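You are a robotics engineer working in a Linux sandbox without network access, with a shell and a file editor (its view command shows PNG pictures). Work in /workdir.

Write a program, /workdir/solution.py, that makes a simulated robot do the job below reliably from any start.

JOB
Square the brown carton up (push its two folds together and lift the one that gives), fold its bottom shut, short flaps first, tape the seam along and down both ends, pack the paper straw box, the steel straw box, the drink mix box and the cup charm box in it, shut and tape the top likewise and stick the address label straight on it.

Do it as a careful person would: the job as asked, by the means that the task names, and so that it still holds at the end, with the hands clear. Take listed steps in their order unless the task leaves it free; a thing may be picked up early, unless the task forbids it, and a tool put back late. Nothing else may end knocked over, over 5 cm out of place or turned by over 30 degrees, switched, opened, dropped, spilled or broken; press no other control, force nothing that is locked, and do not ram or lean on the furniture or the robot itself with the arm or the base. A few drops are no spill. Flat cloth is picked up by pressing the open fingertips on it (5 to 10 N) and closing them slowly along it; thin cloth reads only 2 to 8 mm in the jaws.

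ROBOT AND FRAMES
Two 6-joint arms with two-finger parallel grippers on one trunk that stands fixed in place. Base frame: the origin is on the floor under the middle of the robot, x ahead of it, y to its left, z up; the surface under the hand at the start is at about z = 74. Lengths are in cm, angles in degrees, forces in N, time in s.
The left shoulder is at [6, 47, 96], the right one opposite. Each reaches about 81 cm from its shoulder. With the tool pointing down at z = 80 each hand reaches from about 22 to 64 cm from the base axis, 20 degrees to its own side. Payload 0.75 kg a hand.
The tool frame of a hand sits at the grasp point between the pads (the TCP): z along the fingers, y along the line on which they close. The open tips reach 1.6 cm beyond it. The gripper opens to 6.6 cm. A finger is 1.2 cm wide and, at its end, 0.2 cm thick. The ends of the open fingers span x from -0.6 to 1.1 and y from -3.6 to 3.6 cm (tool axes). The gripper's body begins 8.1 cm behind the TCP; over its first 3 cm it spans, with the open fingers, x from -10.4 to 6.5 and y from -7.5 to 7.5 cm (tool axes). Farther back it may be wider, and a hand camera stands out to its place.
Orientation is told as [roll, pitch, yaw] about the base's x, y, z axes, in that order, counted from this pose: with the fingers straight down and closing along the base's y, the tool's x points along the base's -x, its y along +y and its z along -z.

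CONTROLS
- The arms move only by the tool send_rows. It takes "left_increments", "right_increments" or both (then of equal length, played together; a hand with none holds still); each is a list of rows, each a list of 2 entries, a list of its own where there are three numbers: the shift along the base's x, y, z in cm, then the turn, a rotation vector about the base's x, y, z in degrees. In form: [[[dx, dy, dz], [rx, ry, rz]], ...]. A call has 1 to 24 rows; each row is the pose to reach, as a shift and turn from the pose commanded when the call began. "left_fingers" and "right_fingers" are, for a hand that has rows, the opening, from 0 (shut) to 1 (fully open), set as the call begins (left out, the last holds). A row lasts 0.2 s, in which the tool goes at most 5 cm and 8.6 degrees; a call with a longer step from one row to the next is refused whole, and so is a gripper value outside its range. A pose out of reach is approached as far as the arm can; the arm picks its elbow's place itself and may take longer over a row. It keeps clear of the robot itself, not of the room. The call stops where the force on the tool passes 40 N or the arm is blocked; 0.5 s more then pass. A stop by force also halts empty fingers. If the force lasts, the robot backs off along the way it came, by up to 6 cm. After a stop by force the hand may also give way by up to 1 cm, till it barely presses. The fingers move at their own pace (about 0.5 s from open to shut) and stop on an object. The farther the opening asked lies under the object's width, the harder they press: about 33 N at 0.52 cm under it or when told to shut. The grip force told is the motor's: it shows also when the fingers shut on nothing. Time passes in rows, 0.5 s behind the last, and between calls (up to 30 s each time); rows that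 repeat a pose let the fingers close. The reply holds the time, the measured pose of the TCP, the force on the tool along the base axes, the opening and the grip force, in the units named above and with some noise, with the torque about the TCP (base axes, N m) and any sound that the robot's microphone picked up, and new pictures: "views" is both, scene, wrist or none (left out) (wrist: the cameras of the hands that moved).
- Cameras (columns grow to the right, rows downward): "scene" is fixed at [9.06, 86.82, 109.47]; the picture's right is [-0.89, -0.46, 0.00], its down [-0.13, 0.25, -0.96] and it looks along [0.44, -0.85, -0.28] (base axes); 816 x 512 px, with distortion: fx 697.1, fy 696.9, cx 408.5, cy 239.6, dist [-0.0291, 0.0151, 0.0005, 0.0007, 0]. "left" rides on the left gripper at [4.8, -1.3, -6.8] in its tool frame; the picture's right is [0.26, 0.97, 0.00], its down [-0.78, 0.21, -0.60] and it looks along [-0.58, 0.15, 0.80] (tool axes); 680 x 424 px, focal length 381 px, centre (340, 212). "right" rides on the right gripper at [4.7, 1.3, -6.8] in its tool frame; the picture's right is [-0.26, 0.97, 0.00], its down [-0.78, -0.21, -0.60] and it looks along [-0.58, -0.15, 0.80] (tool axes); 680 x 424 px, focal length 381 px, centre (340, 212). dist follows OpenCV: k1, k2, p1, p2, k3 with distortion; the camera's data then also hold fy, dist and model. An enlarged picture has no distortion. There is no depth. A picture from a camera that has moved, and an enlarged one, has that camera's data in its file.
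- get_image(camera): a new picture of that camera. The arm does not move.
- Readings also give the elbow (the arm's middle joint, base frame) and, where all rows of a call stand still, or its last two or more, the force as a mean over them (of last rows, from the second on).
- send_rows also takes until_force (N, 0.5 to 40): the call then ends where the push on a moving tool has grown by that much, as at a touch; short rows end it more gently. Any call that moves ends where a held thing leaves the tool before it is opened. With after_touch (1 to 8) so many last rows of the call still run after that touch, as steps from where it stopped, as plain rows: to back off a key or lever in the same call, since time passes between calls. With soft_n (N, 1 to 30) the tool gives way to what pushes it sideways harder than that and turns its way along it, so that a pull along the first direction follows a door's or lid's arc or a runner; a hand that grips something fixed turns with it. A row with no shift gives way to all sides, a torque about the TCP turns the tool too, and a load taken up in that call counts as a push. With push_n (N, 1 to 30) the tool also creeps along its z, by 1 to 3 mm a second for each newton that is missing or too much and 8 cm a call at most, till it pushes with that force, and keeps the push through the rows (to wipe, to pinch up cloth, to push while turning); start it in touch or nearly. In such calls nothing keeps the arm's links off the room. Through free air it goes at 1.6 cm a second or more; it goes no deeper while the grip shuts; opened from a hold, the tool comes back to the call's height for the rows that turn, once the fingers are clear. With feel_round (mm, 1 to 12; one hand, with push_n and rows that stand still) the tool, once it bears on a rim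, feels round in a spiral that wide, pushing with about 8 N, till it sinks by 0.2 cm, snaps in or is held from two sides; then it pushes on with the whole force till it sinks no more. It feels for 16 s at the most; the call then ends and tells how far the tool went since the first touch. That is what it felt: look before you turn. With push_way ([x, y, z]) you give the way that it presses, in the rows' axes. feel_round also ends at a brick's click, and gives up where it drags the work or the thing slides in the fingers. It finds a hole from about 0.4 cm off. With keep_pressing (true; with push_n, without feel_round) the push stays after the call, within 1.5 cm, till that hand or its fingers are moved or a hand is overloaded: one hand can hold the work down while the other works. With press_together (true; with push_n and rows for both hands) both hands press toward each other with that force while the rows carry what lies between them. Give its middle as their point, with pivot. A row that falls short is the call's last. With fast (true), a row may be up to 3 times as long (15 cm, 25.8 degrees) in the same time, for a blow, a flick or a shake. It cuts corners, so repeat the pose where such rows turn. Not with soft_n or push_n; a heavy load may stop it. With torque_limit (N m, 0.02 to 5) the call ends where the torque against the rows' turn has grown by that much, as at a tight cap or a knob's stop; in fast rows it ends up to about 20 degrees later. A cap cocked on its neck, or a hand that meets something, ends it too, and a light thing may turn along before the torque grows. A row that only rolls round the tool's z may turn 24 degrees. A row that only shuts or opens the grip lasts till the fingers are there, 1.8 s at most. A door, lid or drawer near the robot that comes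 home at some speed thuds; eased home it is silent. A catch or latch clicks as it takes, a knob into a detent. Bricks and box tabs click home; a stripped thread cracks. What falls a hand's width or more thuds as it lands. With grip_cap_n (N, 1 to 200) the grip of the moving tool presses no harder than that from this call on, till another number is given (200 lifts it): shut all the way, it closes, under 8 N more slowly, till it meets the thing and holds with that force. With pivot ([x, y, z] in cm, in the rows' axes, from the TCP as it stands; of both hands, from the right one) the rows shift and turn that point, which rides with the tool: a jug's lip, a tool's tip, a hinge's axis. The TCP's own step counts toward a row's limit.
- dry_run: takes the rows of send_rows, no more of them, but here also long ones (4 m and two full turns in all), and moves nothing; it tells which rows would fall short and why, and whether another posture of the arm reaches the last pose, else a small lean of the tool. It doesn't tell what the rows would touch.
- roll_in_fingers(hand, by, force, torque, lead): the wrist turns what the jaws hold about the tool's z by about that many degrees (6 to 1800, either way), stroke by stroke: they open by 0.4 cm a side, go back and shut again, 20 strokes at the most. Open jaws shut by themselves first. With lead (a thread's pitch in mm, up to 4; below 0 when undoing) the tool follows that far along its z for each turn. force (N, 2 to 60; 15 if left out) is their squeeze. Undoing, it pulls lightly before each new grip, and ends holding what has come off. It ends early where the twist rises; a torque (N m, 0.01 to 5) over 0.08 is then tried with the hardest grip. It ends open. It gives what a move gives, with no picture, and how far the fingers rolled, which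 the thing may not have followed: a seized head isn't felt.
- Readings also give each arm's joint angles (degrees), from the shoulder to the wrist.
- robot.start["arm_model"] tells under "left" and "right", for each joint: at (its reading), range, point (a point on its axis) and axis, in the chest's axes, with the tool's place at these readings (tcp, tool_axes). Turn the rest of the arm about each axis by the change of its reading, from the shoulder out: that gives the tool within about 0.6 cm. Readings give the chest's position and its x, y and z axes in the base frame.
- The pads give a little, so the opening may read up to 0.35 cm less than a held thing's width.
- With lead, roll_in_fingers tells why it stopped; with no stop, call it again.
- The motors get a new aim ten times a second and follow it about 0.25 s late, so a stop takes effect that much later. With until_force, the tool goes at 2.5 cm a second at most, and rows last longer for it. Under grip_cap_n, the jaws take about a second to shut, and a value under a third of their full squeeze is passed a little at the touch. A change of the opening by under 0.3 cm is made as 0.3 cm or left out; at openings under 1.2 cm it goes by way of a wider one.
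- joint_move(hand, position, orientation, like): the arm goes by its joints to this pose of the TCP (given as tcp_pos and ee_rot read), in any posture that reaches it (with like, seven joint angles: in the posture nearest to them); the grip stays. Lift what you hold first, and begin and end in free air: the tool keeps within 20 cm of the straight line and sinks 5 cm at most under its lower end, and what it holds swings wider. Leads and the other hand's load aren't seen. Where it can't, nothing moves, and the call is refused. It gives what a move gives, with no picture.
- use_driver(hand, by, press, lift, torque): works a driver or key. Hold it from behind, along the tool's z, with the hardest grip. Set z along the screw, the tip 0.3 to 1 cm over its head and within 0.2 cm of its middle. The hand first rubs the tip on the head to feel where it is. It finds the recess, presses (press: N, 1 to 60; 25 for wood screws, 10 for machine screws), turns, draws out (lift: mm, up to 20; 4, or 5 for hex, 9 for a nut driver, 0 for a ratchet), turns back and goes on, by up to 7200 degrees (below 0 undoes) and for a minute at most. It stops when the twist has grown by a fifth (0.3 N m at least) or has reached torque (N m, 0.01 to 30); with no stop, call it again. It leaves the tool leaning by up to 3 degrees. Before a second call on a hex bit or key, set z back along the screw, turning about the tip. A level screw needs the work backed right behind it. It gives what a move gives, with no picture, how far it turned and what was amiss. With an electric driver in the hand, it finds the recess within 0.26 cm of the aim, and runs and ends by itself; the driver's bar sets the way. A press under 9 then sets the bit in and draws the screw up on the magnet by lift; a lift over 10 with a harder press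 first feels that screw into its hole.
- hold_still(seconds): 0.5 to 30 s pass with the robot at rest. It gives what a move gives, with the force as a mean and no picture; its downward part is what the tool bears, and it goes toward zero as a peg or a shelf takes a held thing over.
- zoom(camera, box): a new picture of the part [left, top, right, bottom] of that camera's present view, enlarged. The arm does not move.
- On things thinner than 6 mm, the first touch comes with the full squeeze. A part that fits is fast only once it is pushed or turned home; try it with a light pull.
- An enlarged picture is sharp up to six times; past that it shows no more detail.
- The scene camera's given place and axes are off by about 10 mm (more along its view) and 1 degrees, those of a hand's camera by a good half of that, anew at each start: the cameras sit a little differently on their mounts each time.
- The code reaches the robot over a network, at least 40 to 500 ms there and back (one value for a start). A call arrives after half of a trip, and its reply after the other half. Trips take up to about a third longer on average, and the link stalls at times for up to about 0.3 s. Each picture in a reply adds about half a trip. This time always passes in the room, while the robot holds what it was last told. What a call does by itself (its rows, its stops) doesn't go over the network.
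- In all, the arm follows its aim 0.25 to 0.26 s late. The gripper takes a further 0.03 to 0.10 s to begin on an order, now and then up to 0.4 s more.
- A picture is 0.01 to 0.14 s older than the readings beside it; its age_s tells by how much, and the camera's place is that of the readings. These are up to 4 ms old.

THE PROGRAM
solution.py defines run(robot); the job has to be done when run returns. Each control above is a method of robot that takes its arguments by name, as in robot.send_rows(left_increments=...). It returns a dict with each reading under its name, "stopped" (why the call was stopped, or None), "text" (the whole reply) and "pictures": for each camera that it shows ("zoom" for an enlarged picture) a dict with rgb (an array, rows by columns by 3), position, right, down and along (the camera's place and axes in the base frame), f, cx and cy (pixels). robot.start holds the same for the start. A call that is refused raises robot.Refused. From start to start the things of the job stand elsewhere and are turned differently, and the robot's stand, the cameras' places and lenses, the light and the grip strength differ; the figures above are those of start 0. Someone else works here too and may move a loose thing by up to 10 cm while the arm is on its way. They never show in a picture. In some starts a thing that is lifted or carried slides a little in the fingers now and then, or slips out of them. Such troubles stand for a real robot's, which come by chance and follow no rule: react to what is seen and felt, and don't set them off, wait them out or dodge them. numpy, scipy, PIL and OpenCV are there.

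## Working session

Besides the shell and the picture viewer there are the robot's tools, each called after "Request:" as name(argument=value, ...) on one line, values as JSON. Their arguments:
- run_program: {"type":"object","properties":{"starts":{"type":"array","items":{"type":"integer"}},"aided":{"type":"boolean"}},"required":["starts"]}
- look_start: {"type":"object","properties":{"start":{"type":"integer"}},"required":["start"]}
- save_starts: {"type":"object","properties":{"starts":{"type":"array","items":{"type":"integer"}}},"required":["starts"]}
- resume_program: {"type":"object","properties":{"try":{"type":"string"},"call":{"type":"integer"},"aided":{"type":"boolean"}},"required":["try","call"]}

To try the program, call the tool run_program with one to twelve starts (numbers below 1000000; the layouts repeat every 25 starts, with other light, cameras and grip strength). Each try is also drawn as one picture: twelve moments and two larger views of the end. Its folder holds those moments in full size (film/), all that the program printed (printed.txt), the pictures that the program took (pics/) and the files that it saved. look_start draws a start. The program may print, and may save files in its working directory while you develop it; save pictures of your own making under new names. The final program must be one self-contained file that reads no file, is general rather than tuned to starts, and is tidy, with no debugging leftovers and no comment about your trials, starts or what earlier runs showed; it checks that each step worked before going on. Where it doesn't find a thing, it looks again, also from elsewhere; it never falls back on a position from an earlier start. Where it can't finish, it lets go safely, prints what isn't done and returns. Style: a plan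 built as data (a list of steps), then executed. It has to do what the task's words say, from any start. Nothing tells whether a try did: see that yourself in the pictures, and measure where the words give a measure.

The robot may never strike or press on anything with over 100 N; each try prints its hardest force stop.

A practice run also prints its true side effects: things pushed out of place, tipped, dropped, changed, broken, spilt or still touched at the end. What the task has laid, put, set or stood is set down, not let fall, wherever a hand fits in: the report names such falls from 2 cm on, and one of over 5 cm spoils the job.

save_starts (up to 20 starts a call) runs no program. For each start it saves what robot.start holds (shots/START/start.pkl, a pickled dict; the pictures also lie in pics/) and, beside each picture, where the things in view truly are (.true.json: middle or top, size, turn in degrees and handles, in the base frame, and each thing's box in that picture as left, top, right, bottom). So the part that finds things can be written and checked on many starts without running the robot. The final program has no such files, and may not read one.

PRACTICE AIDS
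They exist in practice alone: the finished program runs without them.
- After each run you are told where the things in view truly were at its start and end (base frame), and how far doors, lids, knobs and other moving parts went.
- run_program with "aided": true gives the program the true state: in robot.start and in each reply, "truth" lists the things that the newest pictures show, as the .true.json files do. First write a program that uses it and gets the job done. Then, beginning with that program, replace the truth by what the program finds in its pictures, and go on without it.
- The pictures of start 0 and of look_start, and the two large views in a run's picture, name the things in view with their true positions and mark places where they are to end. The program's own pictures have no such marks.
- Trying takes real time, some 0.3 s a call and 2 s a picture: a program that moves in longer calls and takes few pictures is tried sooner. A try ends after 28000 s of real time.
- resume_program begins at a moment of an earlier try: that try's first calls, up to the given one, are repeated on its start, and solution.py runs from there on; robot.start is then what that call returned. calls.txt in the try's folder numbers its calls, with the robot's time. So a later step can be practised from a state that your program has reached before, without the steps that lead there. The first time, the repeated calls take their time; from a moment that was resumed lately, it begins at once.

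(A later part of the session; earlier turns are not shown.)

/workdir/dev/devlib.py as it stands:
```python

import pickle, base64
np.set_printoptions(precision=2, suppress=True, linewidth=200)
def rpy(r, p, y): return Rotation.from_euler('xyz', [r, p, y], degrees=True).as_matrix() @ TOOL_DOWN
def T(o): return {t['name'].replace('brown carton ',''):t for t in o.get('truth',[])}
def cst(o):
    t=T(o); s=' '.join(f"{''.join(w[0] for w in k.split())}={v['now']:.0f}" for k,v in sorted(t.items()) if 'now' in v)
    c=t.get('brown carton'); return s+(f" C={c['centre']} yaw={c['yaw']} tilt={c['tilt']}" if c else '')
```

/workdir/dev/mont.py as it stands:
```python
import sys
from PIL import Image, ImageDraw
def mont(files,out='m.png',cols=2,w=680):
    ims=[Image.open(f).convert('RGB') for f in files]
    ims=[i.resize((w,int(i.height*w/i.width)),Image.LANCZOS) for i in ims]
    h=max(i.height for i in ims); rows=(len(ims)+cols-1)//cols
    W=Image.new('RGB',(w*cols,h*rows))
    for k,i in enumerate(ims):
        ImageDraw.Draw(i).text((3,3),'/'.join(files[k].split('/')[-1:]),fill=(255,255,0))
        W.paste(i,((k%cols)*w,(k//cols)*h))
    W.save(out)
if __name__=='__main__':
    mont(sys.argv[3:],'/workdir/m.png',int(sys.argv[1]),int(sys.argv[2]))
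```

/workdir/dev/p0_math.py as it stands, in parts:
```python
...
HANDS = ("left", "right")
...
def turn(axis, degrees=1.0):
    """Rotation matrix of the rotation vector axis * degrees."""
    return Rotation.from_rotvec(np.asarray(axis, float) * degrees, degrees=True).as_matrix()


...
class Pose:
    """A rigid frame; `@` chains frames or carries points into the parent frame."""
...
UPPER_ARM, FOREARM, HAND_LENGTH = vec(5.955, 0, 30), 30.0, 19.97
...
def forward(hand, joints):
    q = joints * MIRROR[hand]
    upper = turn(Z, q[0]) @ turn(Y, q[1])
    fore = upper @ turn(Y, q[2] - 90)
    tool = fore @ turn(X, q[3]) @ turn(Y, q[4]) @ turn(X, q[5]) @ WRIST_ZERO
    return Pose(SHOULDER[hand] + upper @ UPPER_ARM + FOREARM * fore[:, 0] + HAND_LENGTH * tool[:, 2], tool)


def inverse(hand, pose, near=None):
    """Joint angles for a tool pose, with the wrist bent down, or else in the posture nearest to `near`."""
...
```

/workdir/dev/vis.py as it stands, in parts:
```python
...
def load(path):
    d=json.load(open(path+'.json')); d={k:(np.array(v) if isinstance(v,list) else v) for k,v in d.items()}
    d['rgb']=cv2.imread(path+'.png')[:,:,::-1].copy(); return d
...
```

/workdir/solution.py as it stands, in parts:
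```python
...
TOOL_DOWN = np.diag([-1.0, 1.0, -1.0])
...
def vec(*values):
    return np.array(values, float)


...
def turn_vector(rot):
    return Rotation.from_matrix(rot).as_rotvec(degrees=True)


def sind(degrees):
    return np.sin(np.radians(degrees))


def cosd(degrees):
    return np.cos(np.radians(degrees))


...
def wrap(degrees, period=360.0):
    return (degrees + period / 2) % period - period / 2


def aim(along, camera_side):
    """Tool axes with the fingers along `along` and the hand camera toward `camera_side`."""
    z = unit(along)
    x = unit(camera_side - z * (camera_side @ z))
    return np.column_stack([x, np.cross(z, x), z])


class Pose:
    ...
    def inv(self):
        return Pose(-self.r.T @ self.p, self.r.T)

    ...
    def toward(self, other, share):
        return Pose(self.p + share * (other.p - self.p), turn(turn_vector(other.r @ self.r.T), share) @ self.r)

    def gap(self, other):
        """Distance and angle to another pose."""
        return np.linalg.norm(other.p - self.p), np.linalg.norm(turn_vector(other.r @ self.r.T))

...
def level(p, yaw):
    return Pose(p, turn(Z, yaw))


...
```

```bash
cd /workdir; cat > /tmp/a.py <<'E'
exec(open('/workdir/dev/p0_math.py').read()+open('/workdir/dev/devlib.py').read())
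for s in (3,31,57):
    log=pickle.load(open(f'runs/010_start{s}/log.pkl','rb'))
    for h in HANDS:
        M=np.array([inverse(h,Pose(o[h+'_tcp_pos'],rpy(*o[h+'_ee_rot']))) for k,c,o in log]); dm=np.diff(M,axis=0)
        def f(x,full=False):
            Q=np.array([inverse(h,Pose(c[h][0]+x[:3],c[h][1]@turn(x[3:6]))) for k,c,o in log]); e=(Q-M)[1:]
            r=(e-x[6:12]*np.sign(dm)-x[12:18])*(abs(dm)>.5)
            return (e,r) if full else np.r_[r.ravel(),x[12:18]*1]
        x=optimize.least_squares(f,np.zeros(18),loss='soft_l1',f_scale=.2).x
        e,r=f(x,True)
        print(s,h,'off',x[:6],'fric',x[6:12],'bias',x[12:],'res',r.std(0))
st=pickle.load(open('shots/7/start.pkl','rb')); print(st['right_ee_rot'],st['left_ee_rot'])
print(np.c_[dm[:24],e[:24]])
print(np.array([o['right_tcp_pos']-c['right'][0] for k,c,o in log])[::4])
E
python3 /tmp/a.py
```

```text
3 left off [ 0.03 -0.02  0.78  0.74 -0.77 -0.02] fric [0.19 0.55 0.56 0.18 0.13 0.28] bias [ 0.01 -0.88 -0.72 -0.01  0.18  0.  ] res [0.1  0.23 0.27 0.16 0.23 0.21]
3 right off [-0.04  0.25  0.72 -0.94 -0.77 -0.76] fric [0.14 0.59 0.46 0.12 0.01 0.16] bias [ 0.1  -1.11 -0.53  0.05 -0.01  0.  ] res [0.35 0.39 0.62 0.51 0.87 0.72]
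31 left off [ 0.09  0.09  0.85  0.32 -1.09 -0.01] fric [0.24 0.56 0.59 0.18 0.13 0.35] bias [-0.08 -0.9  -0.74 -0.    0.26 -0.  ] res [0.1  0.27 0.35 0.15 0.28 0.2 ]
31 right off [ 0.06  0.03  0.66  0.32 -1.05 -0.22] fric [0.3  0.53 0.51 0.19 0.17 0.39] bias [ 0.21 -1.12 -0.38 -0.02 -0.01  0.  ] res [0.13 0.32 0.46 0.18 0.3  0.22]
57 left off [ 0.09  0.07  0.81  1.05 -0.57 -0.21] fric [0.18 0.56 0.59 0.15 0.19 0.37] bias [-0.16 -0.75 -0.77  0.08  0.14  0.  ] res [0.11 0.3  0.35 0.16 0.25 0.19]
57 right off [-0.12  0.52  0.89 -0.87 -1.15 -1.22] fric [0.09 0.55 0.52 0.13 0.05 0.14] bias [ 0.3  -1.33 -0.53  0.13 -0.14  0.  ] res [0.38 0.36 0.68 0.48 0.93 0.66]
[-1.0, 0.8, 0.4] [1.1, 0.6, -0.3]
[[ -1.72  -5.17   7.     0.34  -5.85  -1.59   1.16  -0.86   0.01  -0.52  -0.82   0.03]
 [ -0.67   1.53  -0.11   3.19   0.29  -2.32   0.98  -0.2   -0.77  -0.15  -0.79  -0.31]
 [-10.47  33.42 -29.86  25.69   8.96 -68.89   0.16  -1.07   0.16   0.84  -1.    -1.7 ]
 [ -1.43  -0.86  -2.55  -2.33   4.71   2.44   0.11  -2.25  -0.13   0.3   -0.39  -0.7 ]
 [  0.01   0.05  -3.73  -2.39   2.63   0.44   0.42  -1.7    0.36   0.54  -1.12  -1.02]
 [ 16.47   6.79 -29.3  -27.13  26.56  89.56   0.78  -0.69  -0.45  -0.5   -0.23  -0.12]
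 [  3.42   0.41   0.07  -4.27  -3.54   8.03   0.86  -2.48   1.36  -0.72  -1.23  -0.23]
 [  0.37  -2.32   6.16  -0.02  -4.74   0.49   0.92  -2.47   1.07  -0.46  -1.05  -0.12]
 [ 20.77 -24.7   36.85  -7.61 -35.77   8.1    0.99  -1.    -0.15  -1.33  -0.51   0.37]
 [ -2.28   2.91  -4.29   9.72   1.98  -7.25   0.46  -0.09  -1.18  -0.31  -0.45  -0.79]
 [ -0.35   0.04   1.72   0.45  -2.99  -2.09   0.45  -0.65  -0.21  -0.66  -0.48  -0.87]
 [ -6.24  35.61 -43.38   2.66  24.6  -19.37   0.5   -0.11  -1.68  -0.57   0.04  -1.22]
 [ -4.22   0.66  -6.1    5.56   7.78  -2.8    0.52  -0.88  -0.09  -0.02  -1.19  -1.18]
 [  0.37  -0.29   2.4   -0.61  -0.19   0.17   0.93  -1.89  -0.25  -0.46  -0.47  -0.41]
 [  3.67 -28.81  37.08   5.6  -33.85 -13.79   0.74  -1.73   0.41  -0.26  -1.23  -0.95]
 [ -1.46  -2.53   7.79   4.83  -4.04  -1.35   0.65  -1.53   0.41  -0.37  -1.51  -0.52]
 [  0.29  -0.81   1.71  -0.03  -1.94   0.84   1.    -1.41   0.05  -0.31  -1.07  -0.07]
 [ -3.11  16.75 -27.94 -14.07  33.68   8.76   0.48  -0.85  -0.25  -0.6   -0.77  -0.23]
 [  3.79 -10.68  22.99 -12.15 -20.07   9.52   0.92  -1.71   0.25  -0.87  -0.67   0.03]
 [  2.41   0.48  -1.11  -2.19   1.63   2.17   0.75  -0.22  -1.13  -0.63  -0.08   0.02]
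 [ -4.69  18.3  -24.99  12.94  14.87  -5.86   0.37  -0.6   -0.63  -0.33  -0.6   -0.97]
 [ -0.39  -8.05   6.75   0.93  -3.09   4.25   0.41  -2.02   0.42  -0.29  -0.88  -0.19]
 [  0.41  -2.52   4.61  -2.87  -5.62   0.34   0.89  -1.85   0.1   -0.5   -0.57  -0.12]
 [-10.78 -19.56  22.17  -6.54  19.69 -51.91   0.55  -1.65   0.67  -0.29  -0.47  -0.86]]
[[-0.04 -0.07  0.37]
 [-0.09  0.36 -1.01]
 [ 0.47  0.12 -0.6 ]
 [-0.32  0.04 -0.19]
 [ 0.11  0.24 -0.34]
 [-0.26 -0.09 -0.04]
 [ 0.27  0.44  0.28]
 [ 0.04 -0.12 -0.68]
 [ 0.02  0.03  0.28]
 [-0.25  0.11 -0.05]
 [ 0.29  0.54 -1.48]
 [ 0.24  0.54 -1.27]
 [-0.18  0.37 -0.76]
 [ 0.38  0.65 -0.26]
 [ 0.17  0.62 -0.97]
 [ 0.37  0.49 -0.87]
 [ 0.01  0.45 -0.72]
 [ 0.25  0.45 -1.83]]
```

```bash
cd /workdir; cat > /tmp/a.py <<'E'
exec(open('/workdir/dev/p0_math.py').read()+open('/workdir/dev/devlib.py').read())
for s in (3,57):
    log=pickle.load(open(f'runs/010_start{s}/log.pkl','rb'))
    for k,c,o in log:
        for l in o['text'].split('\n'):
            if not l.startswith(('time','left_','right_','chest')) and 'allow' not in l: print(s,k,l)
    h='right'
    for k,c,o in log[::2]:
        P=Pose(c[h][0]+[0,0,.8],c[h][1]@turn([-1,-.8,-.4]))
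        print(k,inverse(h,P)-inverse(h,Pose(o[h+'_tcp_pos'],rpy(*o[h+'_ee_rot']))),inverse(h,P).round(0)) if s==57 else None
print(log[3][2].keys())
E
python3 /tmp/a.py
```

```text
3 38 right hand out of reach, approached as far as the arm can: row 1 (row 1: the arm is stretched; short by 0.8 cm and 2.0 degrees)
57 38 right hand out of reach, approached as far as the arm can: row 1 (row 1: the arm is stretched; short by 0.9 cm and 2.0 degrees)
0 [ 0.11 -0.71  0.06 -0.02 -0.54 -0.52] [ 16. -12. 109.   4.  69. -13.]
2 [-0.16  0.04 -0.88  0.24 -0.39 -0.76] [ 13. -15. 115.   8.  64. -17.]
4 [-0.45 -1.9  -0.59 -0.03  0.16 -0.25] [  1.  15.  82.  31.  78. -83.]
6 [ 0.05 -0.57 -0.45 -0.33  0.    0.02] [ 18.  24.  50.   1. 107.   8.]
8 [ 0.15 -2.47  1.21 -0.18 -0.94 -0.02] [22. 20. 57. -3. 98. 16.]
10 [-0.41 -0.38 -0.75  0.36 -0.3  -1.04] [40.  0. 88. -0. 65. 16.]
12 [-0.08 -0.36 -1.12 -0.36  0.1  -1.  ] [33. 36. 46.  2. 87. -6.]
14 [ 0.34 -2.06  0.2  -0.3  -0.31 -0.2 ] [30. 34. 44.  7. 94. -7.]
16 [-0.14 -1.65  0.61  0.1  -0.98 -0.62] [ 32.   4.  89.  18.  56. -23.]
18 [-0.18 -0.92  0.   -0.44 -0.54 -0.07] [ 29.  20.  62.   3.  88. -13.]
20 [ 0.02 -0.39 -0.81 -0.3  -0.02  0.07] [ 35.  11.  83. -11.  70.  -1.]
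22 [-0.28 -2.11  0.69 -0.01 -0.66 -0.09] [30. 19. 66.  3. 81. -3.]
24 [-0.21 -1.57  0.79 -0.58 -0.46 -0.79] [ 20.  -2.  93.  -7.  95. -55.]
26 [-0.01 -1.14  0.75 -0.39 -1.07 -1.08] [ 11.  -4.  95.  -8.  92. -62.]
28 [ 0.27 -1.69 -0.   -0.37 -0.38 -0.69] [ 41.  35.  51.  -9.  99. -40.]
30 [-0.35 -1.4   0.25 -0.19 -0.37 -0.66] [  7. -10. 119.  11.  58. -39.]
32 [ 0.02 -1.18  0.39 -0.01 -0.63 -0.26] [  4. -14. 124.  17.  52. -42.]
34 [ 0.22 -1.69  0.66 -0.6  -0.76 -0.01] [ 24.   3.  99. -11.  80. -23.]
36 [-0.3  -0.59 -0.55  0.28 -0.34 -0.99] [ 14.  28.  55.  11.  93. -62.]
38 [-0.21  0.93 -4.89  0.25  3.36  1.93] [ 15.  49.  11.  10. 117. -57.]
40 [-0.94 -2.49 -0.39  1.08  1.4  -0.01] [18. 16. 79.  7. 73. -6.]
42 [-0.69 -0.81 -1.63 -0.14  1.81  0.79] [ 14.  23.  72.  13.  82. -72.]
44 [-0.69 -2.18 -0.47  0.15  1.56  1.36] [ 10.  21.  77.  22.  77. -86.]
46 [-1.38 -1.52 -0.71  1.14  2.11 -0.04] [  6.  -3. 103.  17.  64. -39.]
48 [-0.91 -1.05 -1.32  1.2   0.98  0.15] [ 16.  -1. 100.  -2.  50.   5.]
50 [-1.02 -1.45 -0.1   1.84  0.6  -0.51] [ 20.  -1. 104.  -5.  47.  13.]
52 [-1.25 -1.79 -0.39  1.08  1.62 -0.26] [ 23. -22. 119.  -0.  55. -21.]
54 [-0.96 -0.94 -1.3   1.1   0.94  0.54] [14. 10. 97. -5. 52. 14.]
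56 [-1.22 -2.29 -0.12  1.62  0.74 -0.59] [ 13.   3. 102.  -2.  48.   8.]
58 [-0.68 -2.84  0.54  1.13  0.64  0.19] [24. 18. 82.  4. 63. -3.]
60 [-0.34 -2.31  0.13  0.16  1.32  0.62] [ 35.  16.  84.  -3.  87. -33.]
62 [-0.36 -2.38 -0.85  0.02  1.41  1.57] [ 32.  11.  87.  -1.  89. -40.]
64 [-0.86 -0.6  -1.84  0.78  2.08  1.69] [ 23.  13.  72.  19.  85. -45.]
66 [-0.13 -0.79 -1.67 -0.19  1.7   1.77] [ 26.  41.  44.   1.  95. -34.]
68 [-0.25 -3.04  0.44 -0.1   0.92  1.56] [ 29.  39.  49.  -3.  92. -28.]
dict_keys(['stopped', 'text', 'time', 'left_tcp_pos', 'left_ee_rot', 'left_contact_force', 'left_mean force', 'left_torque', 'left_finger_gap', 'left_grasp_force', 'left_joint angles', 'left_elbow', 'right_tcp_pos', 'right_ee_rot', 'right_contact_force', 'right_mean force', 'right_torque', 'right_finger_gap', 'right_grasp_force', 'right_joint angles', 'right_elbow', "left joints allow a turn about the tool's z of", "right joints allow a turn about the tool's z of", 'chest position', 'chest axes'])
```

```bash
cd /workdir; cat > /tmp/a.py <<'E'
exec(open('/workdir/dev/p0_math.py').read()+open('/workdir/dev/devlib.py').read())
def levers(h,q):
    # d(height)/dq of elbow, wrist, tcp
    out=np.zeros((6,3))
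    def hs(q):
        P=forward(h,q); up=turn(Y,q[1])@UPPER_ARM
        return np.array([up[2],(P.p-HAND_LENGTH*P.r[:,2])[2]-96,P.p[2]-96-10*P.r[2,2]])
    for j in range(6):
        d=np.zeros(6); d[j]=.01; out[j]=(hs(q+d)-hs(q-d))/np.radians(.02)
    return out
for s in (3,31,57):
    log=pickle.load(open(f'runs/010_start{s}/log.pkl','rb'))
    st=pickle.load(open(f'shots/{s%25}/start.pkl','rb'))
    for h in HANDS:
        L=log[:38] if h=='right' and s!=31 else log
        M=np.array([inverse(h,Pose(o[h+'_tcp_pos'],rpy(*o[h+'_ee_rot']))) for k,c,o in L]); dm=np.diff(M,axis=0)
        G=np.array([levers(h,q) for q in M])[1:]
        hold=np.array([k%2 for k,c,o in L])[1:]
        def f(x,full=False):
            Q=np.array([inverse(h,Pose(c[h][0]+x[:3],c[h][1]@turn(x[3:6]))) for k,c,o in L]); e=(Q-M)[1:]
            r=(e-x[6:12]*np.sign(dm)-G[:,:,2]*x[12:18]/100)*(abs(dm)>.5)
            return (e,r) if full else np.r_[r.ravel(),x[12:18]*.01]
        x=optimize.least_squares(f,np.zeros(18),loss='soft_l1',f_scale=.2).x
        e,r=f(x,True)
        print(s,h,'off',x[:6],'fric',x[6:12],'sag',x[13:17],'res',r[hold==1].std(0),r[hold==0].std(0))
print(np.c_[dm[:24,1:3],r[:24,1:3],hold[:24]])
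E
python3 /tmp/a.py
```

```text
3 left off [ 0.02 -0.01  0.72  0.75 -0.82 -0.06] fric [0.19 0.6  0.54 0.17 0.11 0.29] sag [2.16 1.86 3.83 0.6 ] res [0.09 0.14 0.19 0.14 0.18 0.19] [0.12 0.25 0.33 0.17 0.27 0.21]
3 right off [-0.18 -0.02  0.84 -1.25 -0.53  0.08] fric [0.23 0.63 0.48 0.21 0.16 0.24] sag [ 2.81  0.69  4.29 -2.42] res [0.12 0.2  0.4  0.1  0.24 0.24] [0.1  0.17 0.4  0.11 0.26 0.18]
31 left off [ 0.08  0.03  0.72  0.31 -1.13  0.03] fric [0.24 0.61 0.58 0.17 0.11 0.37] sag [2.11 1.74 2.45 5.87] res [0.08 0.16 0.29 0.15 0.24 0.2 ] [0.13 0.3  0.45 0.16 0.32 0.2 ]
31 right off [ 0.08 -0.1   0.72  0.37 -1.11 -0.05] fric [0.3  0.6  0.51 0.16 0.17 0.4 ] sag [ 2.94  1.16  5.22 -0.48] res [0.13 0.32 0.51 0.14 0.35 0.19] [0.11 0.25 0.42 0.18 0.25 0.23]
57 left off [ 0.06 -0.03  0.79  1.02 -0.66 -0.09] fric [0.18 0.61 0.57 0.13 0.17 0.38] sag [1.92 2.13 6.11 5.48] res [0.11 0.19 0.32 0.15 0.19 0.18] [0.11 0.33 0.43 0.16 0.29 0.19]
57 right off [ 0.07  0.13  1.03 -1.17 -0.94  0.04] fric [0.17 0.64 0.55 0.15 0.22 0.38] sag [2.11 2.22 7.61 0.9 ] res [0.11 0.52 1.   0.14 0.51 0.21] [0.09 0.22 0.38 0.17 0.26 0.16]
[[ -5.17   7.     0.7   -0.39   1.  ]
 [  1.53  -0.11   0.09  -0.     0.  ]
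 [ 33.42 -29.86  -0.31   0.33   1.  ]
 [ -0.86  -2.55  -0.14  -0.02   0.  ]
 [  0.05  -3.73  -0.     0.44   1.  ]
 [  6.79 -29.3    0.11  -0.29   0.  ]
 [  0.41   0.07  -0.     0.     1.  ]
 [ -2.32   6.16  -0.58   0.48   0.  ]
 [-24.7   36.85   0.27  -0.06   1.  ]
 [  2.91  -4.29   0.    -0.03   0.  ]
 [  0.04   1.72  -0.    -0.16   1.  ]
 [ 35.61 -43.38   0.54  -1.     0.  ]
 [  0.66  -6.1   -0.05   0.24   1.  ]
 [ -0.29   2.4    0.    -0.91   0.  ]
 [-28.81  37.08  -0.06   0.19   1.  ]
 [ -2.53   7.79   0.1    0.22   0.  ]
 [ -0.81   1.71   0.19  -0.12   1.  ]
 [ 16.75 -27.94  -0.27   0.37   0.  ]
 [-10.68  22.99  -0.13   0.06   1.  ]
 [  0.48  -1.11   0.    -0.18   0.  ]
 [ 18.3  -24.99  -0.02   0.09   1.  ]
 [ -8.05   6.75  -0.23   0.09   0.  ]
 [ -2.52   4.61  -0.11  -0.17   1.  ]
 [-19.56  22.17   0.03   0.15   0.  ]]
```

```bash
cd /workdir
cat > dev/p1_rig.py <<'E'


# ---------------------------------------------------------------- moving the arms

JOINT_FRICTION = vec(0.2, 0.6, 0.55, 0.17, 0.13, 0.33)  # degrees by which each joint trails its aim
JOINT_SAG = vec(0, 0.022, 0.019, 0.04, 0.04, 0)  # degrees per cm of lever
FULL_GAP = 6.6
TIP = 1.6  # the fingertips reach this far beyond the TCP


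class Trouble(Exception):
    """A step has not worked."""


def sag(hand, joints):
    def height(q):
        return (forward(hand, q) @ (0, 0, -10))[2]

    return JOINT_SAG * vec(*[height(joints + step) - height(joints) for step in np.eye(6)]) / np.radians(1)


def at_tip(point, axes):
    """The tool pose that has its fingertips at `point`."""
    return Pose(point - TIP * axes[:, 2], axes)


class Arm:
    """Where one hand is meant to be, and the command that brings the soft joints there."""

    def __init__(self, name, pose):
        self.name = name
        self.pose = self.goal = pose
        self.joints = inverse(name, pose)
        self.lag = np.zeros(6)
        self.trim = np.zeros(6)
        self.sent = Pose(forward(name, self.joints - sag(name, self.joints)).p, TOOL_DOWN)
        self.gap, self.force, self.torque = FULL_GAP, np.zeros(3), np.zeros(3)

    def command_for(self, goal):
        joints = inverse(self.name, goal, self.joints)
        self.lag = np.clip(self.lag + 3 * wrap(joints - self.joints), -JOINT_FRICTION, JOINT_FRICTION)
        self.joints, self.goal = joints, goal
        offset = self.lag + self.trim - sag(self.name, joints)
        offset[2] = max(offset[2], 14 - joints[2])
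        return forward(self.name, joints + offset)

    def accept_stop(self):
        """After a stop the robot's command is the pose at which it stands."""
        self.sent = self.pose
        self.joints = inverse(self.name, self.pose, self.joints)
        self.goal, self.lag = self.pose, np.zeros(6)


class Rig:
    """The robot: moves by poses, and takes pictures."""

    def __init__(self, robot):
        self.robot = robot
        self.arms = {h: Arm(h, self.read_pose(robot.start, h)) for h in HANDS}
        self.left, self.right = self.arms["left"], self.arms["right"]
        self.note(robot.start)

    @staticmethod
    def read_pose(reply, hand):
        rot = Rotation.from_euler("xyz", reply[hand + "_ee_rot"], degrees=True).as_matrix()
        return Pose(reply[hand + "_tcp_pos"], rot @ TOOL_DOWN)

    def note(self, reply):
        self.reply = reply
        for hand, arm in self.arms.items():
            if hand + "_tcp_pos" in reply:
                arm.pose = self.read_pose(reply, hand)
                arm.gap = reply[hand + "_finger_gap"]
                arm.force = vec(*reply.get(hand + "_mean force", reply[hand + "_contact_force"]))
                arm.torque = vec(*reply[hand + "_torque"])
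        return reply

    def play(self, paths, gaps=None, **options):
        """Send lists of goal poses, one for each row. Returns why the call was stopped, or None."""
        commands = {}
        for hand, path in paths.items():
            commands[hand] = [self.arms[hand].command_for(goal) for goal in path]
        commands = self.within_row_limits(commands)
        fingers = {h + "_fingers": float(np.clip(g / FULL_GAP, 0, 1)) for h, g in (gaps or {}).items()}
        for first in range(0, len(commands[hand]), 24):
            rows = {}
            for hand, poses in commands.items():
                arm, part = self.arms[hand], poses[first:first + 24]
                rows[hand + "_increments"] = [
                    [(c.p - arm.sent.p).tolist(), turn_vector(c.r @ arm.sent.r.T).tolist()] for c in part]
                arm.sent = part[-1]
            reply = self.note(self.robot.send_rows(**rows, **fingers, **options))
            if reply["stopped"]:
                for hand in commands:
                    self.arms[hand].accept_stop()
                return reply["stopped"]
        return None

    def within_row_limits(self, commands):
        """Split rows that are too long, and rows of a call that would turn by nearly half a turn."""
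        out = {h: [self.arms[h].sent] for h in commands}
        for row in zip(*commands.values()):
            last = {h: out[h][-1] for h in commands}
            parts = 1 + int(max(np.max(last[h].gap(c) / vec(4.8, 7.4)) for h, c in zip(commands, row)))
            for hand, pose in zip(commands, row):
                out[hand] += [last[hand].toward(pose, (k + 1) / parts) for k in range(parts)]
        return {h: poses[1:] for h, poses in out.items()}

    def move(self, left=None, right=None, step=4.0, spin=7.0, rest=0, gaps=None, **options):
        """Go straight to a pose, or through a list of them; `step` cm and `spin` degrees a row at most."""
        ways = {h: w if isinstance(w, list) else [w] for h, w in zip(HANDS, (left, right)) if w is not None}
        for hand in gaps or {}:
            ways.setdefault(hand, [self.arms[hand].goal])
        paths = {h: [self.arms[h].goal] for h in ways}
        for leg in range(max(map(len, ways.values()))):
            ends = {h: (paths[h][-1], w[min(leg, len(w) - 1)]) for h, w in ways.items()}
            rows = 1 + int(max(np.max(a.gap(b) / vec(step, spin)) for a, b in ends.values()) - 1e-6)
            for hand, (a, b) in ends.items():
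                paths[hand] += [a.toward(b, (k + 1) / rows) for k in range(rows)]
        return self.play({h: p[1:] + p[-1:] * rest for h, p in paths.items()}, gaps, **options)

    def swing(self, left=None, right=None, pace=6.0, **options):
        """Go to a pose joint by joint, so that the wrist unwinds on the way."""
        ways = {}
        for hand, goal in zip(HANDS, (left, right)):
            if goal is not None:
                ways[hand] = (self.arms[hand].joints, inverse(hand, goal))
        rows = 1 + int(max(np.abs(b - a).max() for a, b in ways.values()) / pace)
        paths = {h: [forward(h, a + (b - a) * (k + 1) / rows) for k in range(rows)] for h, (a, b) in ways.items()}
        return self.move(**paths, **options)

    def settle(self, *hands, within=0.15, tries=2):
        """In free air: trim the commands until the hands stand where they are meant to."""
        for _ in range(tries):
            off = [self.arms[h] for h in hands if np.any(self.arms[h].pose.gap(self.arms[h].goal) > vec(within, 0.8))]
            if not off:
                break
            for arm in off:
                error = wrap(arm.joints - inverse(arm.name, arm.pose, arm.joints))
                arm.trim = np.clip(arm.trim + error, -5, 5)
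            self.move(**{arm.name: arm.goal for arm in off}, rest=1)

    def grip(self, rows=4, **gaps):
        options = {k: gaps.pop(k) for k in list(gaps) if k not in HANDS}
        return self.move(gaps=gaps, rest=rows - 1, **options)
E
cat > dev/devlib.py <<'E'

import pickle, base64, sys
np.set_printoptions(precision=2, suppress=True, linewidth=200)
def rpy(r, p, y): return Rotation.from_euler('xyz', [r, p, y], degrees=True).as_matrix() @ TOOL_DOWN
def T(o): return {t['name'].replace('brown carton ',''):t for t in o.get('truth',[])}
def cst(o):
    t=T(o); s=' '.join(f"{''.join(w[0] for w in k.split())}={v['now']:.0f}" for k,v in sorted(t.items()) if 'now' in v)
    c=t.get('brown carton'); return s+(f" C={c['centre']} yaw={c['yaw']} tilt={c['tilt']}" if c else '')
def gst(o):
    t=T(o); return ' '.join(f"{k}: {v['centre']} yaw={v['yaw']} tilt={v['tilt']} {v.get('handles','')}" for k,v in t.items() if 'tape' in k or 'address' in k)
def dproj(pic,P):
    d=np.array(P,float)-pic['position']; z=d@pic['along']
    return np.array([pic['cx']+pic['f']*(d@pic['right'])/z, pic['cy']+pic['f']*(d@pic['down'])/z])
def zoom_at(b,P,size,cam='scene'):
    p=b.scene0 if cam=='scene' else b.reply['pictures'][cam]; u,v=dproj(p,P); H,W=(512,816) if cam=='scene' else (424,680)
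    r=min(size/2*p['f']/((np.array(P)-p['position'])@p['along']),W/2-1); rh=r*H/W
    u=np.clip(u,r,W-r); v=np.clip(v,rh,H-rh)
    return b.robot.zoom(camera=cam,box=[int(u-r),int(v-rh),int(u+r),int(v+rh)])
def st(b,tag='',hands=HANDS):
    s=f"{tag} #{b.robot.n}"
    for h in hands:
        a=b.arms[h]; s+=f" | {h[0]} p={a.pose.p.round(1)} e={(a.pose.p-a.goal.p).round(1)} er={np.round(turn_vector(a.pose.r@a.goal.r.T),0)} F={a.force.round(0)} g={a.gap}"
    print(s)
class Tap:
    def __init__(s,robot,n=0): s.r=robot; s.n=n; s.start=robot.start; s.Refused=robot.Refused
    def __getattr__(s,name):
        f=getattr(s.r,name)
        def call(**kw):
            s.n+=1; o=f(**kw)
            for l in o['text'].split('\n'):
                if name in('send_rows','hold_still') and not l.startswith(('time','left_','right_','chest','stops so')) and 'joints allow' not in l: print(f'   >> #{s.n}',l[:260])
            return o
        return call
def ck(b,name):
    r=b.robot; rep=b.reply; b.robot=None; b.reply=None
    pickle.dump((r.n,b.__dict__ if False else None,_enc(b)),open(f'ck_{name}.pkl','wb')); b.robot=r; b.reply=rep; print(f'[ck {name} #{r.n}]')
def _enc(b):
    import io
    class P(pickle.Pickler):
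        def persistent_id(s,o):
            if isinstance(o,type) and globals().get(o.__name__) is o and o.__module__==__name__: return o.__name__
    f=io.BytesIO(); P(f).dump(b); return f.getvalue()
def _dec(s):
    import io
    class U(pickle.Unpickler):
        def persistent_load(s,n): return globals()[n]
    return U(io.BytesIO(s)).load()
RESUME=None
def begin(robot,cls=None):
    if RESUME is None:
        b=(cls or Rig)(Tap(robot)); b.scene0={k:v for k,v in robot.start['pictures']['scene'].items() if k!='rgb'}; b.t0=T(robot.start); return b
    n,_,s=pickle.loads(base64.b64decode(RESUME)); b=_dec(s); b.robot=Tap(robot,n); b.note(robot.start); return b
E
cat > dev/b.sh <<'E'
#!/bin/bash
# usage: b.sh exp.py [try ckname]
cd /workdir
cat $(ls dev/p[0-9]*.py) dev/devlib.py > solution.py
if [ -n "$2" ]; then python3 - <<P >> solution.py
import base64,pickle,sys
d=open('runs/$2/ck_$3.pkl','rb').read(); print('RESUME=%r'%base64.b64encode(d)); print('resume $2 call',pickle.loads(d)[0],file=sys.stderr)
P
fi
cat dev/$1 >> solution.py; python3 -m py_compile solution.py; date
E
chmod +x dev/b.sh
cat > dev/zm.sh <<'E'
#!/bin/bash
# usage: zm.sh run cols width pattern [tail n]
cd /workdir/runs/$1*/pics; python3 /workdir/dev/mont.py $2 $3 $(ls *.png | grep -v ^000 | grep -E "$4" | tail -${5:-100} | head -${6:-100})
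E
chmod +x dev/zm.sh
cat > dev/e2.py <<'E'
def run(robot):
    b=begin(robot)
    G=level([50.9,-44.6,76.9],-2); beta=30
    hold=Pose([-6.5,-1.83,-.3],aim(X*sind(beta)-Z*cosd(beta),-X))   # tool in gun frame
    g=G@hold
    b.swing(right=g+10*Z); b.move(right=g+5*Z,rest=1); st(b,'above',['right']); b.settle('right'); st(b,'set',['right'])
    b.move(right=g,step=2,rest=1,views='wrist'); st(b,'at',['right'])
    b.grip(right=0); st(b,'shut',['right']); print(b.reply['right_grasp_force'])
    b.move(right=g+12*Z,step=1.5,rest=3,views='wrist'); st(b,'up',['right']); o=zoom_at(b,G.p+10*Z,50); print(gst(o))
    b.move(right=g+28*Z,step=3)
    ck(b,'up')
    Gu=Pose([42,-20,103],np.column_stack([-Z,-Y,-X]))
    print(inverse('right',g),inverse('right',Gu@hold))
    b.swing(right=Gu@hold,pace=4,rest=3,views='both'); st(b,'vert',['right']); print(gst(b.reply)); print(b.right.torque)
    zoom_at(b,Gu.p,60)
    ck(b,'vert')
E
dev/b.sh e2.py; python3 - <<'E'
exec(open('/workdir/solution.py').read())
G=level([50.9,-44.6,76.9],-2); beta=30
hold=Pose([-6.5,-1.83,-.3],aim(X*sind(beta)-Z*cosd(beta),-X))
Gu=Pose([42,-20,103],np.column_stack([-Z,-Y,-X]))
a,c=inverse('right',G@hold+28*Z),inverse('right',Gu@hold); print(a,c)
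for s in np.linspace(0,1,6):
    P=forward('right',a+s*(c-a))@hold.inv(); print(P@[14,-5,0], P.r[:,0],P.r[:,2])
E
```

```text
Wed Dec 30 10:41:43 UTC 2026
[  2.31 -13.57 112.52  -2.77  51.16   5.48] [ 56.61  -1.3  104.09 -62.15  54.86 -95.38]
[ 64.72 -50.09 104.9 ] [ 1.   -0.03 -0.  ] [ 0. -0.  1.]
[ 64.64 -35.03 103.81] [ 0.88  0.46 -0.1 ] [-0.08  0.36  0.93]
[ 59.41 -22.45  99.91] [ 0.56  0.75 -0.35] [-0.34  0.59  0.74]
[ 51.73 -15.23  94.69] [ 0.2   0.73 -0.65] [-0.65  0.59  0.47]
[ 45.13 -13.55  90.34] [-0.03  0.43 -0.9 ] [-0.91  0.37  0.21]
[ 42. -15.  89.] [ 0.  0. -1.] [-1. -0. -0.]
```

Request:
run_program(starts=[0], aided=true)

```text
start 0: the program ran to its end; ended at 25 s after 12 calls; force stops 0; side effects: none; picture: runs/011_start0/film.png
truly, at the start (base frame, cm): brown carton middle [49.2, 4.8, 74.2], turned -95.0 degrees; paper straw box middle [52.5, 44.5, 76.0], turned -4.0 degrees; brown carton inside top [45.0, 5.1, 81.3], turned -95.0 degrees; steel straw box middle [52.0, 37.3, 75.6], turned -4.0 degrees; drink mix box middle [56.7, 29.6, 76.2], turned -4.0 degrees; cup charm box middle [46.3, 30.3, 75.9], turned -4.0 degrees; address label middle [59.3, -26.8, 81.5], turned -80.0 degrees; brown carton back bottom flap middle [39.7, -8.4, 75.1], turned to 0.0 degrees (shut 90.0, open 0.0); brown carton right bottom flap middle [39.8, -12.0, 74.4], turned to -0.0 degrees (shut 90.0, open 0.0); brown carton front bottom flap middle [40.8, 5.5, 74.2], turned to 0.0 degrees (shut 90.0, open 0.0); brown carton left bottom flap middle [41.5, 9.0, 74.8], turned to 0.0 degrees (shut 90.0, open 0.0); white goods tray middle [52.0, 37.2, 74.6], turned -94.0 degrees; brown carton back wall middle [48.0, -9.1, 75.1], turned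 to 178.0 degrees (shut 90.0, open 0.0); brown carton left wall middle [49.5, 8.3, 74.8], turned to 2.0 degrees (shut 90.0, open 0.0); brown carton back top flap middle [56.4, -9.9, 75.1], turned to 0.0 degrees (shut 90.0, open 0.0); brown carton front top flap middle [57.5, 4.1, 74.2], turned to 0.0 degrees (shut 90.0, open 0.0)
truly, at the end (base frame, cm): brown carton middle [49.2, 4.8, 74.2], turned -95.0 degrees; paper straw box middle [52.5, 44.5, 76.0], turned -4.0 degrees; brown carton inside top [45.0, 5.1, 81.3], turned -95.0 degrees; steel straw box middle [52.0, 37.3, 75.6], turned -4.0 degrees; drink mix box middle [56.7, 29.6, 76.2], turned -4.0 degrees; cup charm box middle [46.3, 30.3, 75.9], turned -4.0 degrees; address label middle [59.3, -26.8, 81.5], turned -80.0 degrees; brown carton back wall middle [48.0, -9.1, 75.1], turned to 178.0 degrees (shut 90.0, open 0.0); brown carton right bottom flap middle [39.8, -12.0, 74.4], turned to -0.0 degrees (shut 90.0, open 0.0); brown carton back bottom flap middle [39.7, -8.4, 75.1], turned to 0.0 degrees (shut 90.0, open 0.0); brown carton back top flap middle [56.4, -9.9, 75.1], turned to 0.0 degrees (shut 90.0, open 0.0); white goods tray middle [52.0, 37.2, 74.6], turned -94.0 degrees; label feeder middle [61.9, -26.3, 77.7], turned -80.0 degrees; red tape gun middle [47.4, -35.3, 76.7], turned -29.0 degrees; brown carton front bottom flap middle [40.8, 5.5, 74.2], turned to 0.0 degrees (shut 90.0, open 0.0); brown carton left bottom flap middle [41.5, 9.0, 74.8], turned to 0.0 degrees (shut 90.0, open 0.0)
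truly, parts that move: brown carton back bottom flap turns from 90 (shut) to 0 (open) degrees: 0 at the start, 0 to 0 on the way, 0 at the end; brown carton right bottom flap turns from 90 (shut) to 0 (open) degrees: -0 at the start, -0 to -0 on the way, -0 at the end; brown carton front bottom flap turns from 90 (shut) to 0 (open) degrees: 0 at the start, 0 to 0 on the way, 0 at the end; brown carton left bottom flap turns from 90 (shut) to 0 (open) degrees: 0 at the start, 0 to 0 on the way, 0 at the end; brown carton back wall turns from 90 (shut) to 0 (open) degrees: 178 at the start, 178 to 178 on the way, 178 at the end; brown carton left wall turns from 90 (shut) to 0 (open) degrees: 2 at the start, 2 to 2 on the way, 2 at the end; brown carton back top flap turns from 90 (shut) to 0 (open) degrees: 0 at the start, 0 to 0 on the way, 0 at the end; brown carton front top flap turns from 90 (shut) to 0 (open) degrees: 0 at the start, 0 to 0 on the way, 0 at the end
above #2 | r p=[ 43.2 -46.4  82.3] e=[-1.2 -0.2  0.7] er=[-0.  3.  0.] F=[ 0. -0.  5.] g=6.6
set #4 | r p=[ 43.7 -45.1  81.3] e=[-0.6  1.1 -0.3] er=[3. 1. 2.] F=[-4. -0.  5.] g=6.6
at #5 | r p=[ 41.4 -45.5  75.9] e=[-3.   0.7 -0.7] er=[2. 9. 1.] F=[-13.  -1.  26.] g=6.55
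shut #6 | r p=[ 41.6 -46.8  75.9] e=[-2.8 -0.6 -0.7] er=[1. 8. 0.] F=[-10.  -6.  21.] g=2.22
33.5
up #7 | r p=[ 44.9 -46.3  88.4] e=[ 0.5 -0.1 -0.2] er=[-1. -0.  1.] F=[  1.  -2. -10.] g=2.16
address label: [59.3, -26.8, 81.5] yaw=-80.0 tilt=0  red tape gun: [54.1, -45.4, 84.2] yaw=-3.0 tilt=33 [[46.2, -46.8, 89.3]]
   >> #9 stopped in row 6 (right hand): the held thing left the tool; the commanded pose is now the measured one
[ck up #9]
[   2.31   22.07  135.2  -163.27    7.51  167.15] [ 56.61  -1.3  104.09 -62.15  54.86 -95.38]
vert #11 | r p=[ 43.3 -15.4 107.6] e=[ 1.   2.8 -1.9] er=[0. 1. 3.] F=[-3. -5. -2.] g=0.0
address label: [59.3, -26.8, 81.5] yaw=-80.0 tilt=0  red tape gun: [47.5, -35.2, 76.8] yaw=-29.0 tilt=174 [[40.1, -29.2, 76.1]]
[ 0.09  0.1  -0.22]
[ck vert #12]
```

```bash
cd /workdir; dev/zm.sh 011 2 600 'zoom|right' 
```

```text
(no output)
```

View /workdir/m.png

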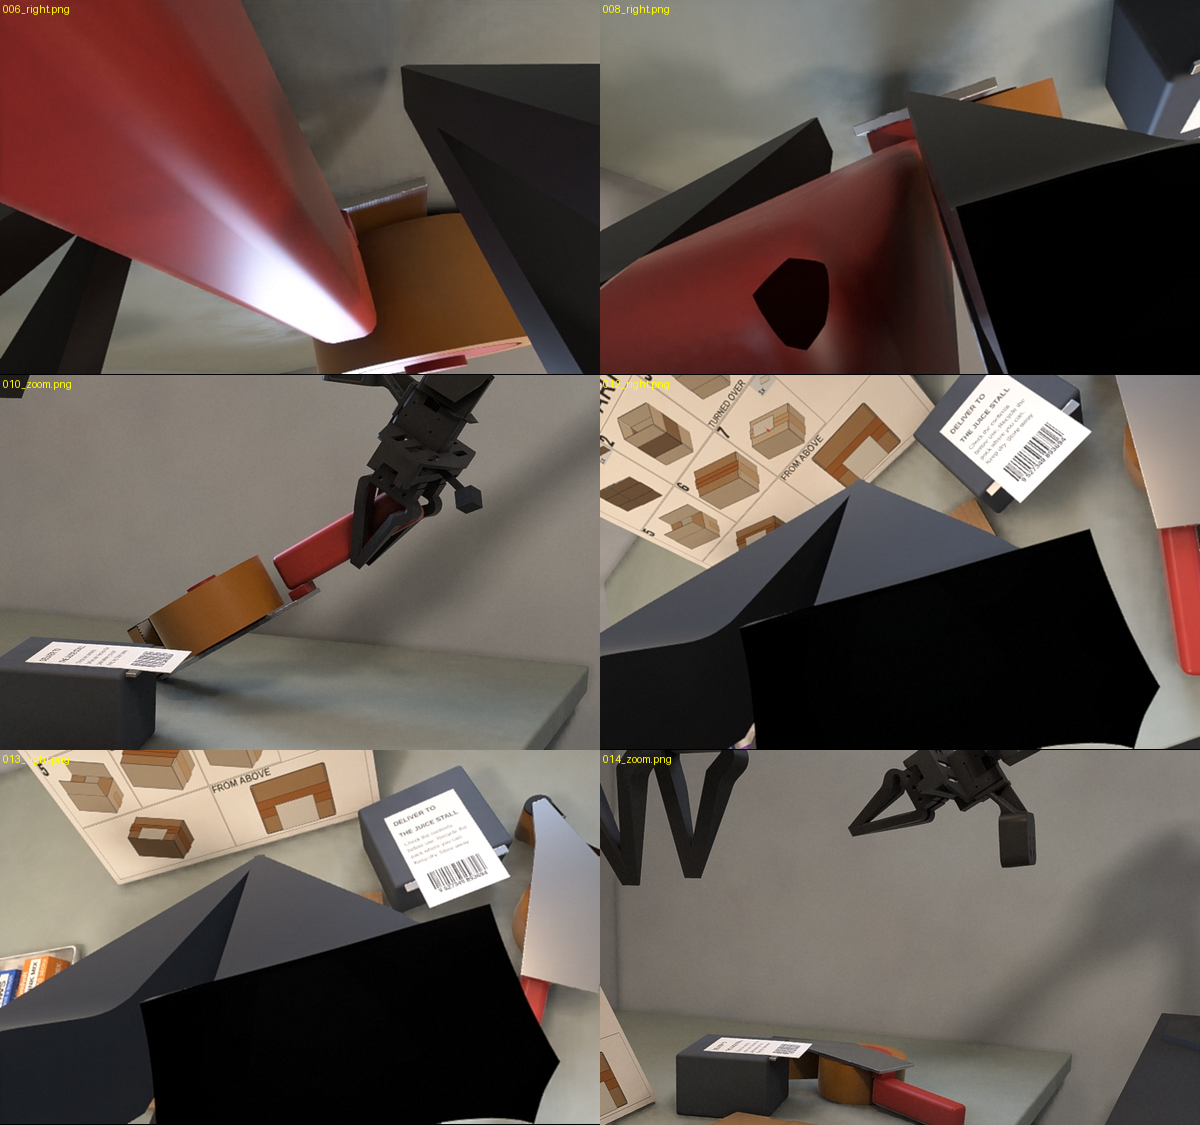

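```bash
cd /workdir; python3 - <<'E'
s=open('dev/p1_rig.py').read()
s=s.replace('''        self.trim = np.zeros(6)
''','''        self.shift, self.twist = np.zeros(3), np.zeros(3)
''')
s=s.replace('''        offset = self.lag + self.trim - sag(self.name, joints)
        offset[2] = max(offset[2], 14 - joints[2])
        return forward(self.name, joints + offset)
''','''        offset = self.lag - sag(self.name, joints)
        offset[2] = max(offset[2], 16 - joints[2])
        command = forward(self.name, joints + offset)
        return Pose(command.p + self.shift, turn(self.twist) @ command.r)
''')
s=s.replace('''                error = wrap(arm.joints - inverse(arm.name, arm.pose, arm.joints))
                arm.trim = np.clip(arm.trim + error, -5, 5)
''','''                arm.shift = np.clip(arm.shift + arm.goal.p - arm.pose.p, -3, 3)
                arm.twist = np.clip(arm.twist + turn_vector(arm.goal.r @ arm.pose.r.T), -8, 8)
''')
s=s.replace('''                arm.gap = reply''','''                arm.read_joints = np.delete(reply[hand + "_joint angles"], 2)
                arm.joints = inverse(hand, arm.goal, arm.read_joints)
                arm.gap = reply''')
s=s.replace('''        self.joints = inverse(self.name, self.pose, self.joints)
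''','''        self.joints = self.read_joints
''')
open('dev/p1_rig.py','w').write(s)
E
cat > dev/e2.py <<'E'
def run(robot):
    b=begin(robot)
    G=level([50.9,-44.6,76.9],-2)
    for beta,gx,gz,side in ((0,-5.7,-.8,-X),(-28,-7.5,-.8,-X),(0,-5.7,.2,-X)):
        hold=Pose([gx,-1.83,gz],aim(X*sind(beta)-Z*cosd(beta),side))   # tool in gun frame
        g=G@hold
        b.swing(right=g+10*Z); b.move(right=g+5*Z,rest=1,gaps=dict(right=5)); st(b,'above',['right']); b.settle('right'); st(b,'set',['right'])
        b.move(right=g,step=2,rest=1,views='wrist'); st(b,'at',['right'])
        b.grip(right=0); st(b,'shut',['right']); print(b.reply['right_grasp_force'])
        b.move(right=g+5*Z,step=1,rest=3,views='wrist'); st(b,'up',['right']); print(b.right.torque); o=zoom_at(b,G.p+5*Z,40); print(gst(o))
        b.move(right=g,step=1,rest=1); b.grip(right=5); b.move(right=g+5*Z,rest=3); st(b,'empty',['right']); print(b.right.torque)
        t=T(zoom_at(b,G.p+5*Z,40)).get('red tape gun'); 
        if t: G=level(t['centre'],t['yaw']); print(G.p,G.yaw)
E
dev/b.sh e2.py
```

```text
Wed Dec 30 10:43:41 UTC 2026
```

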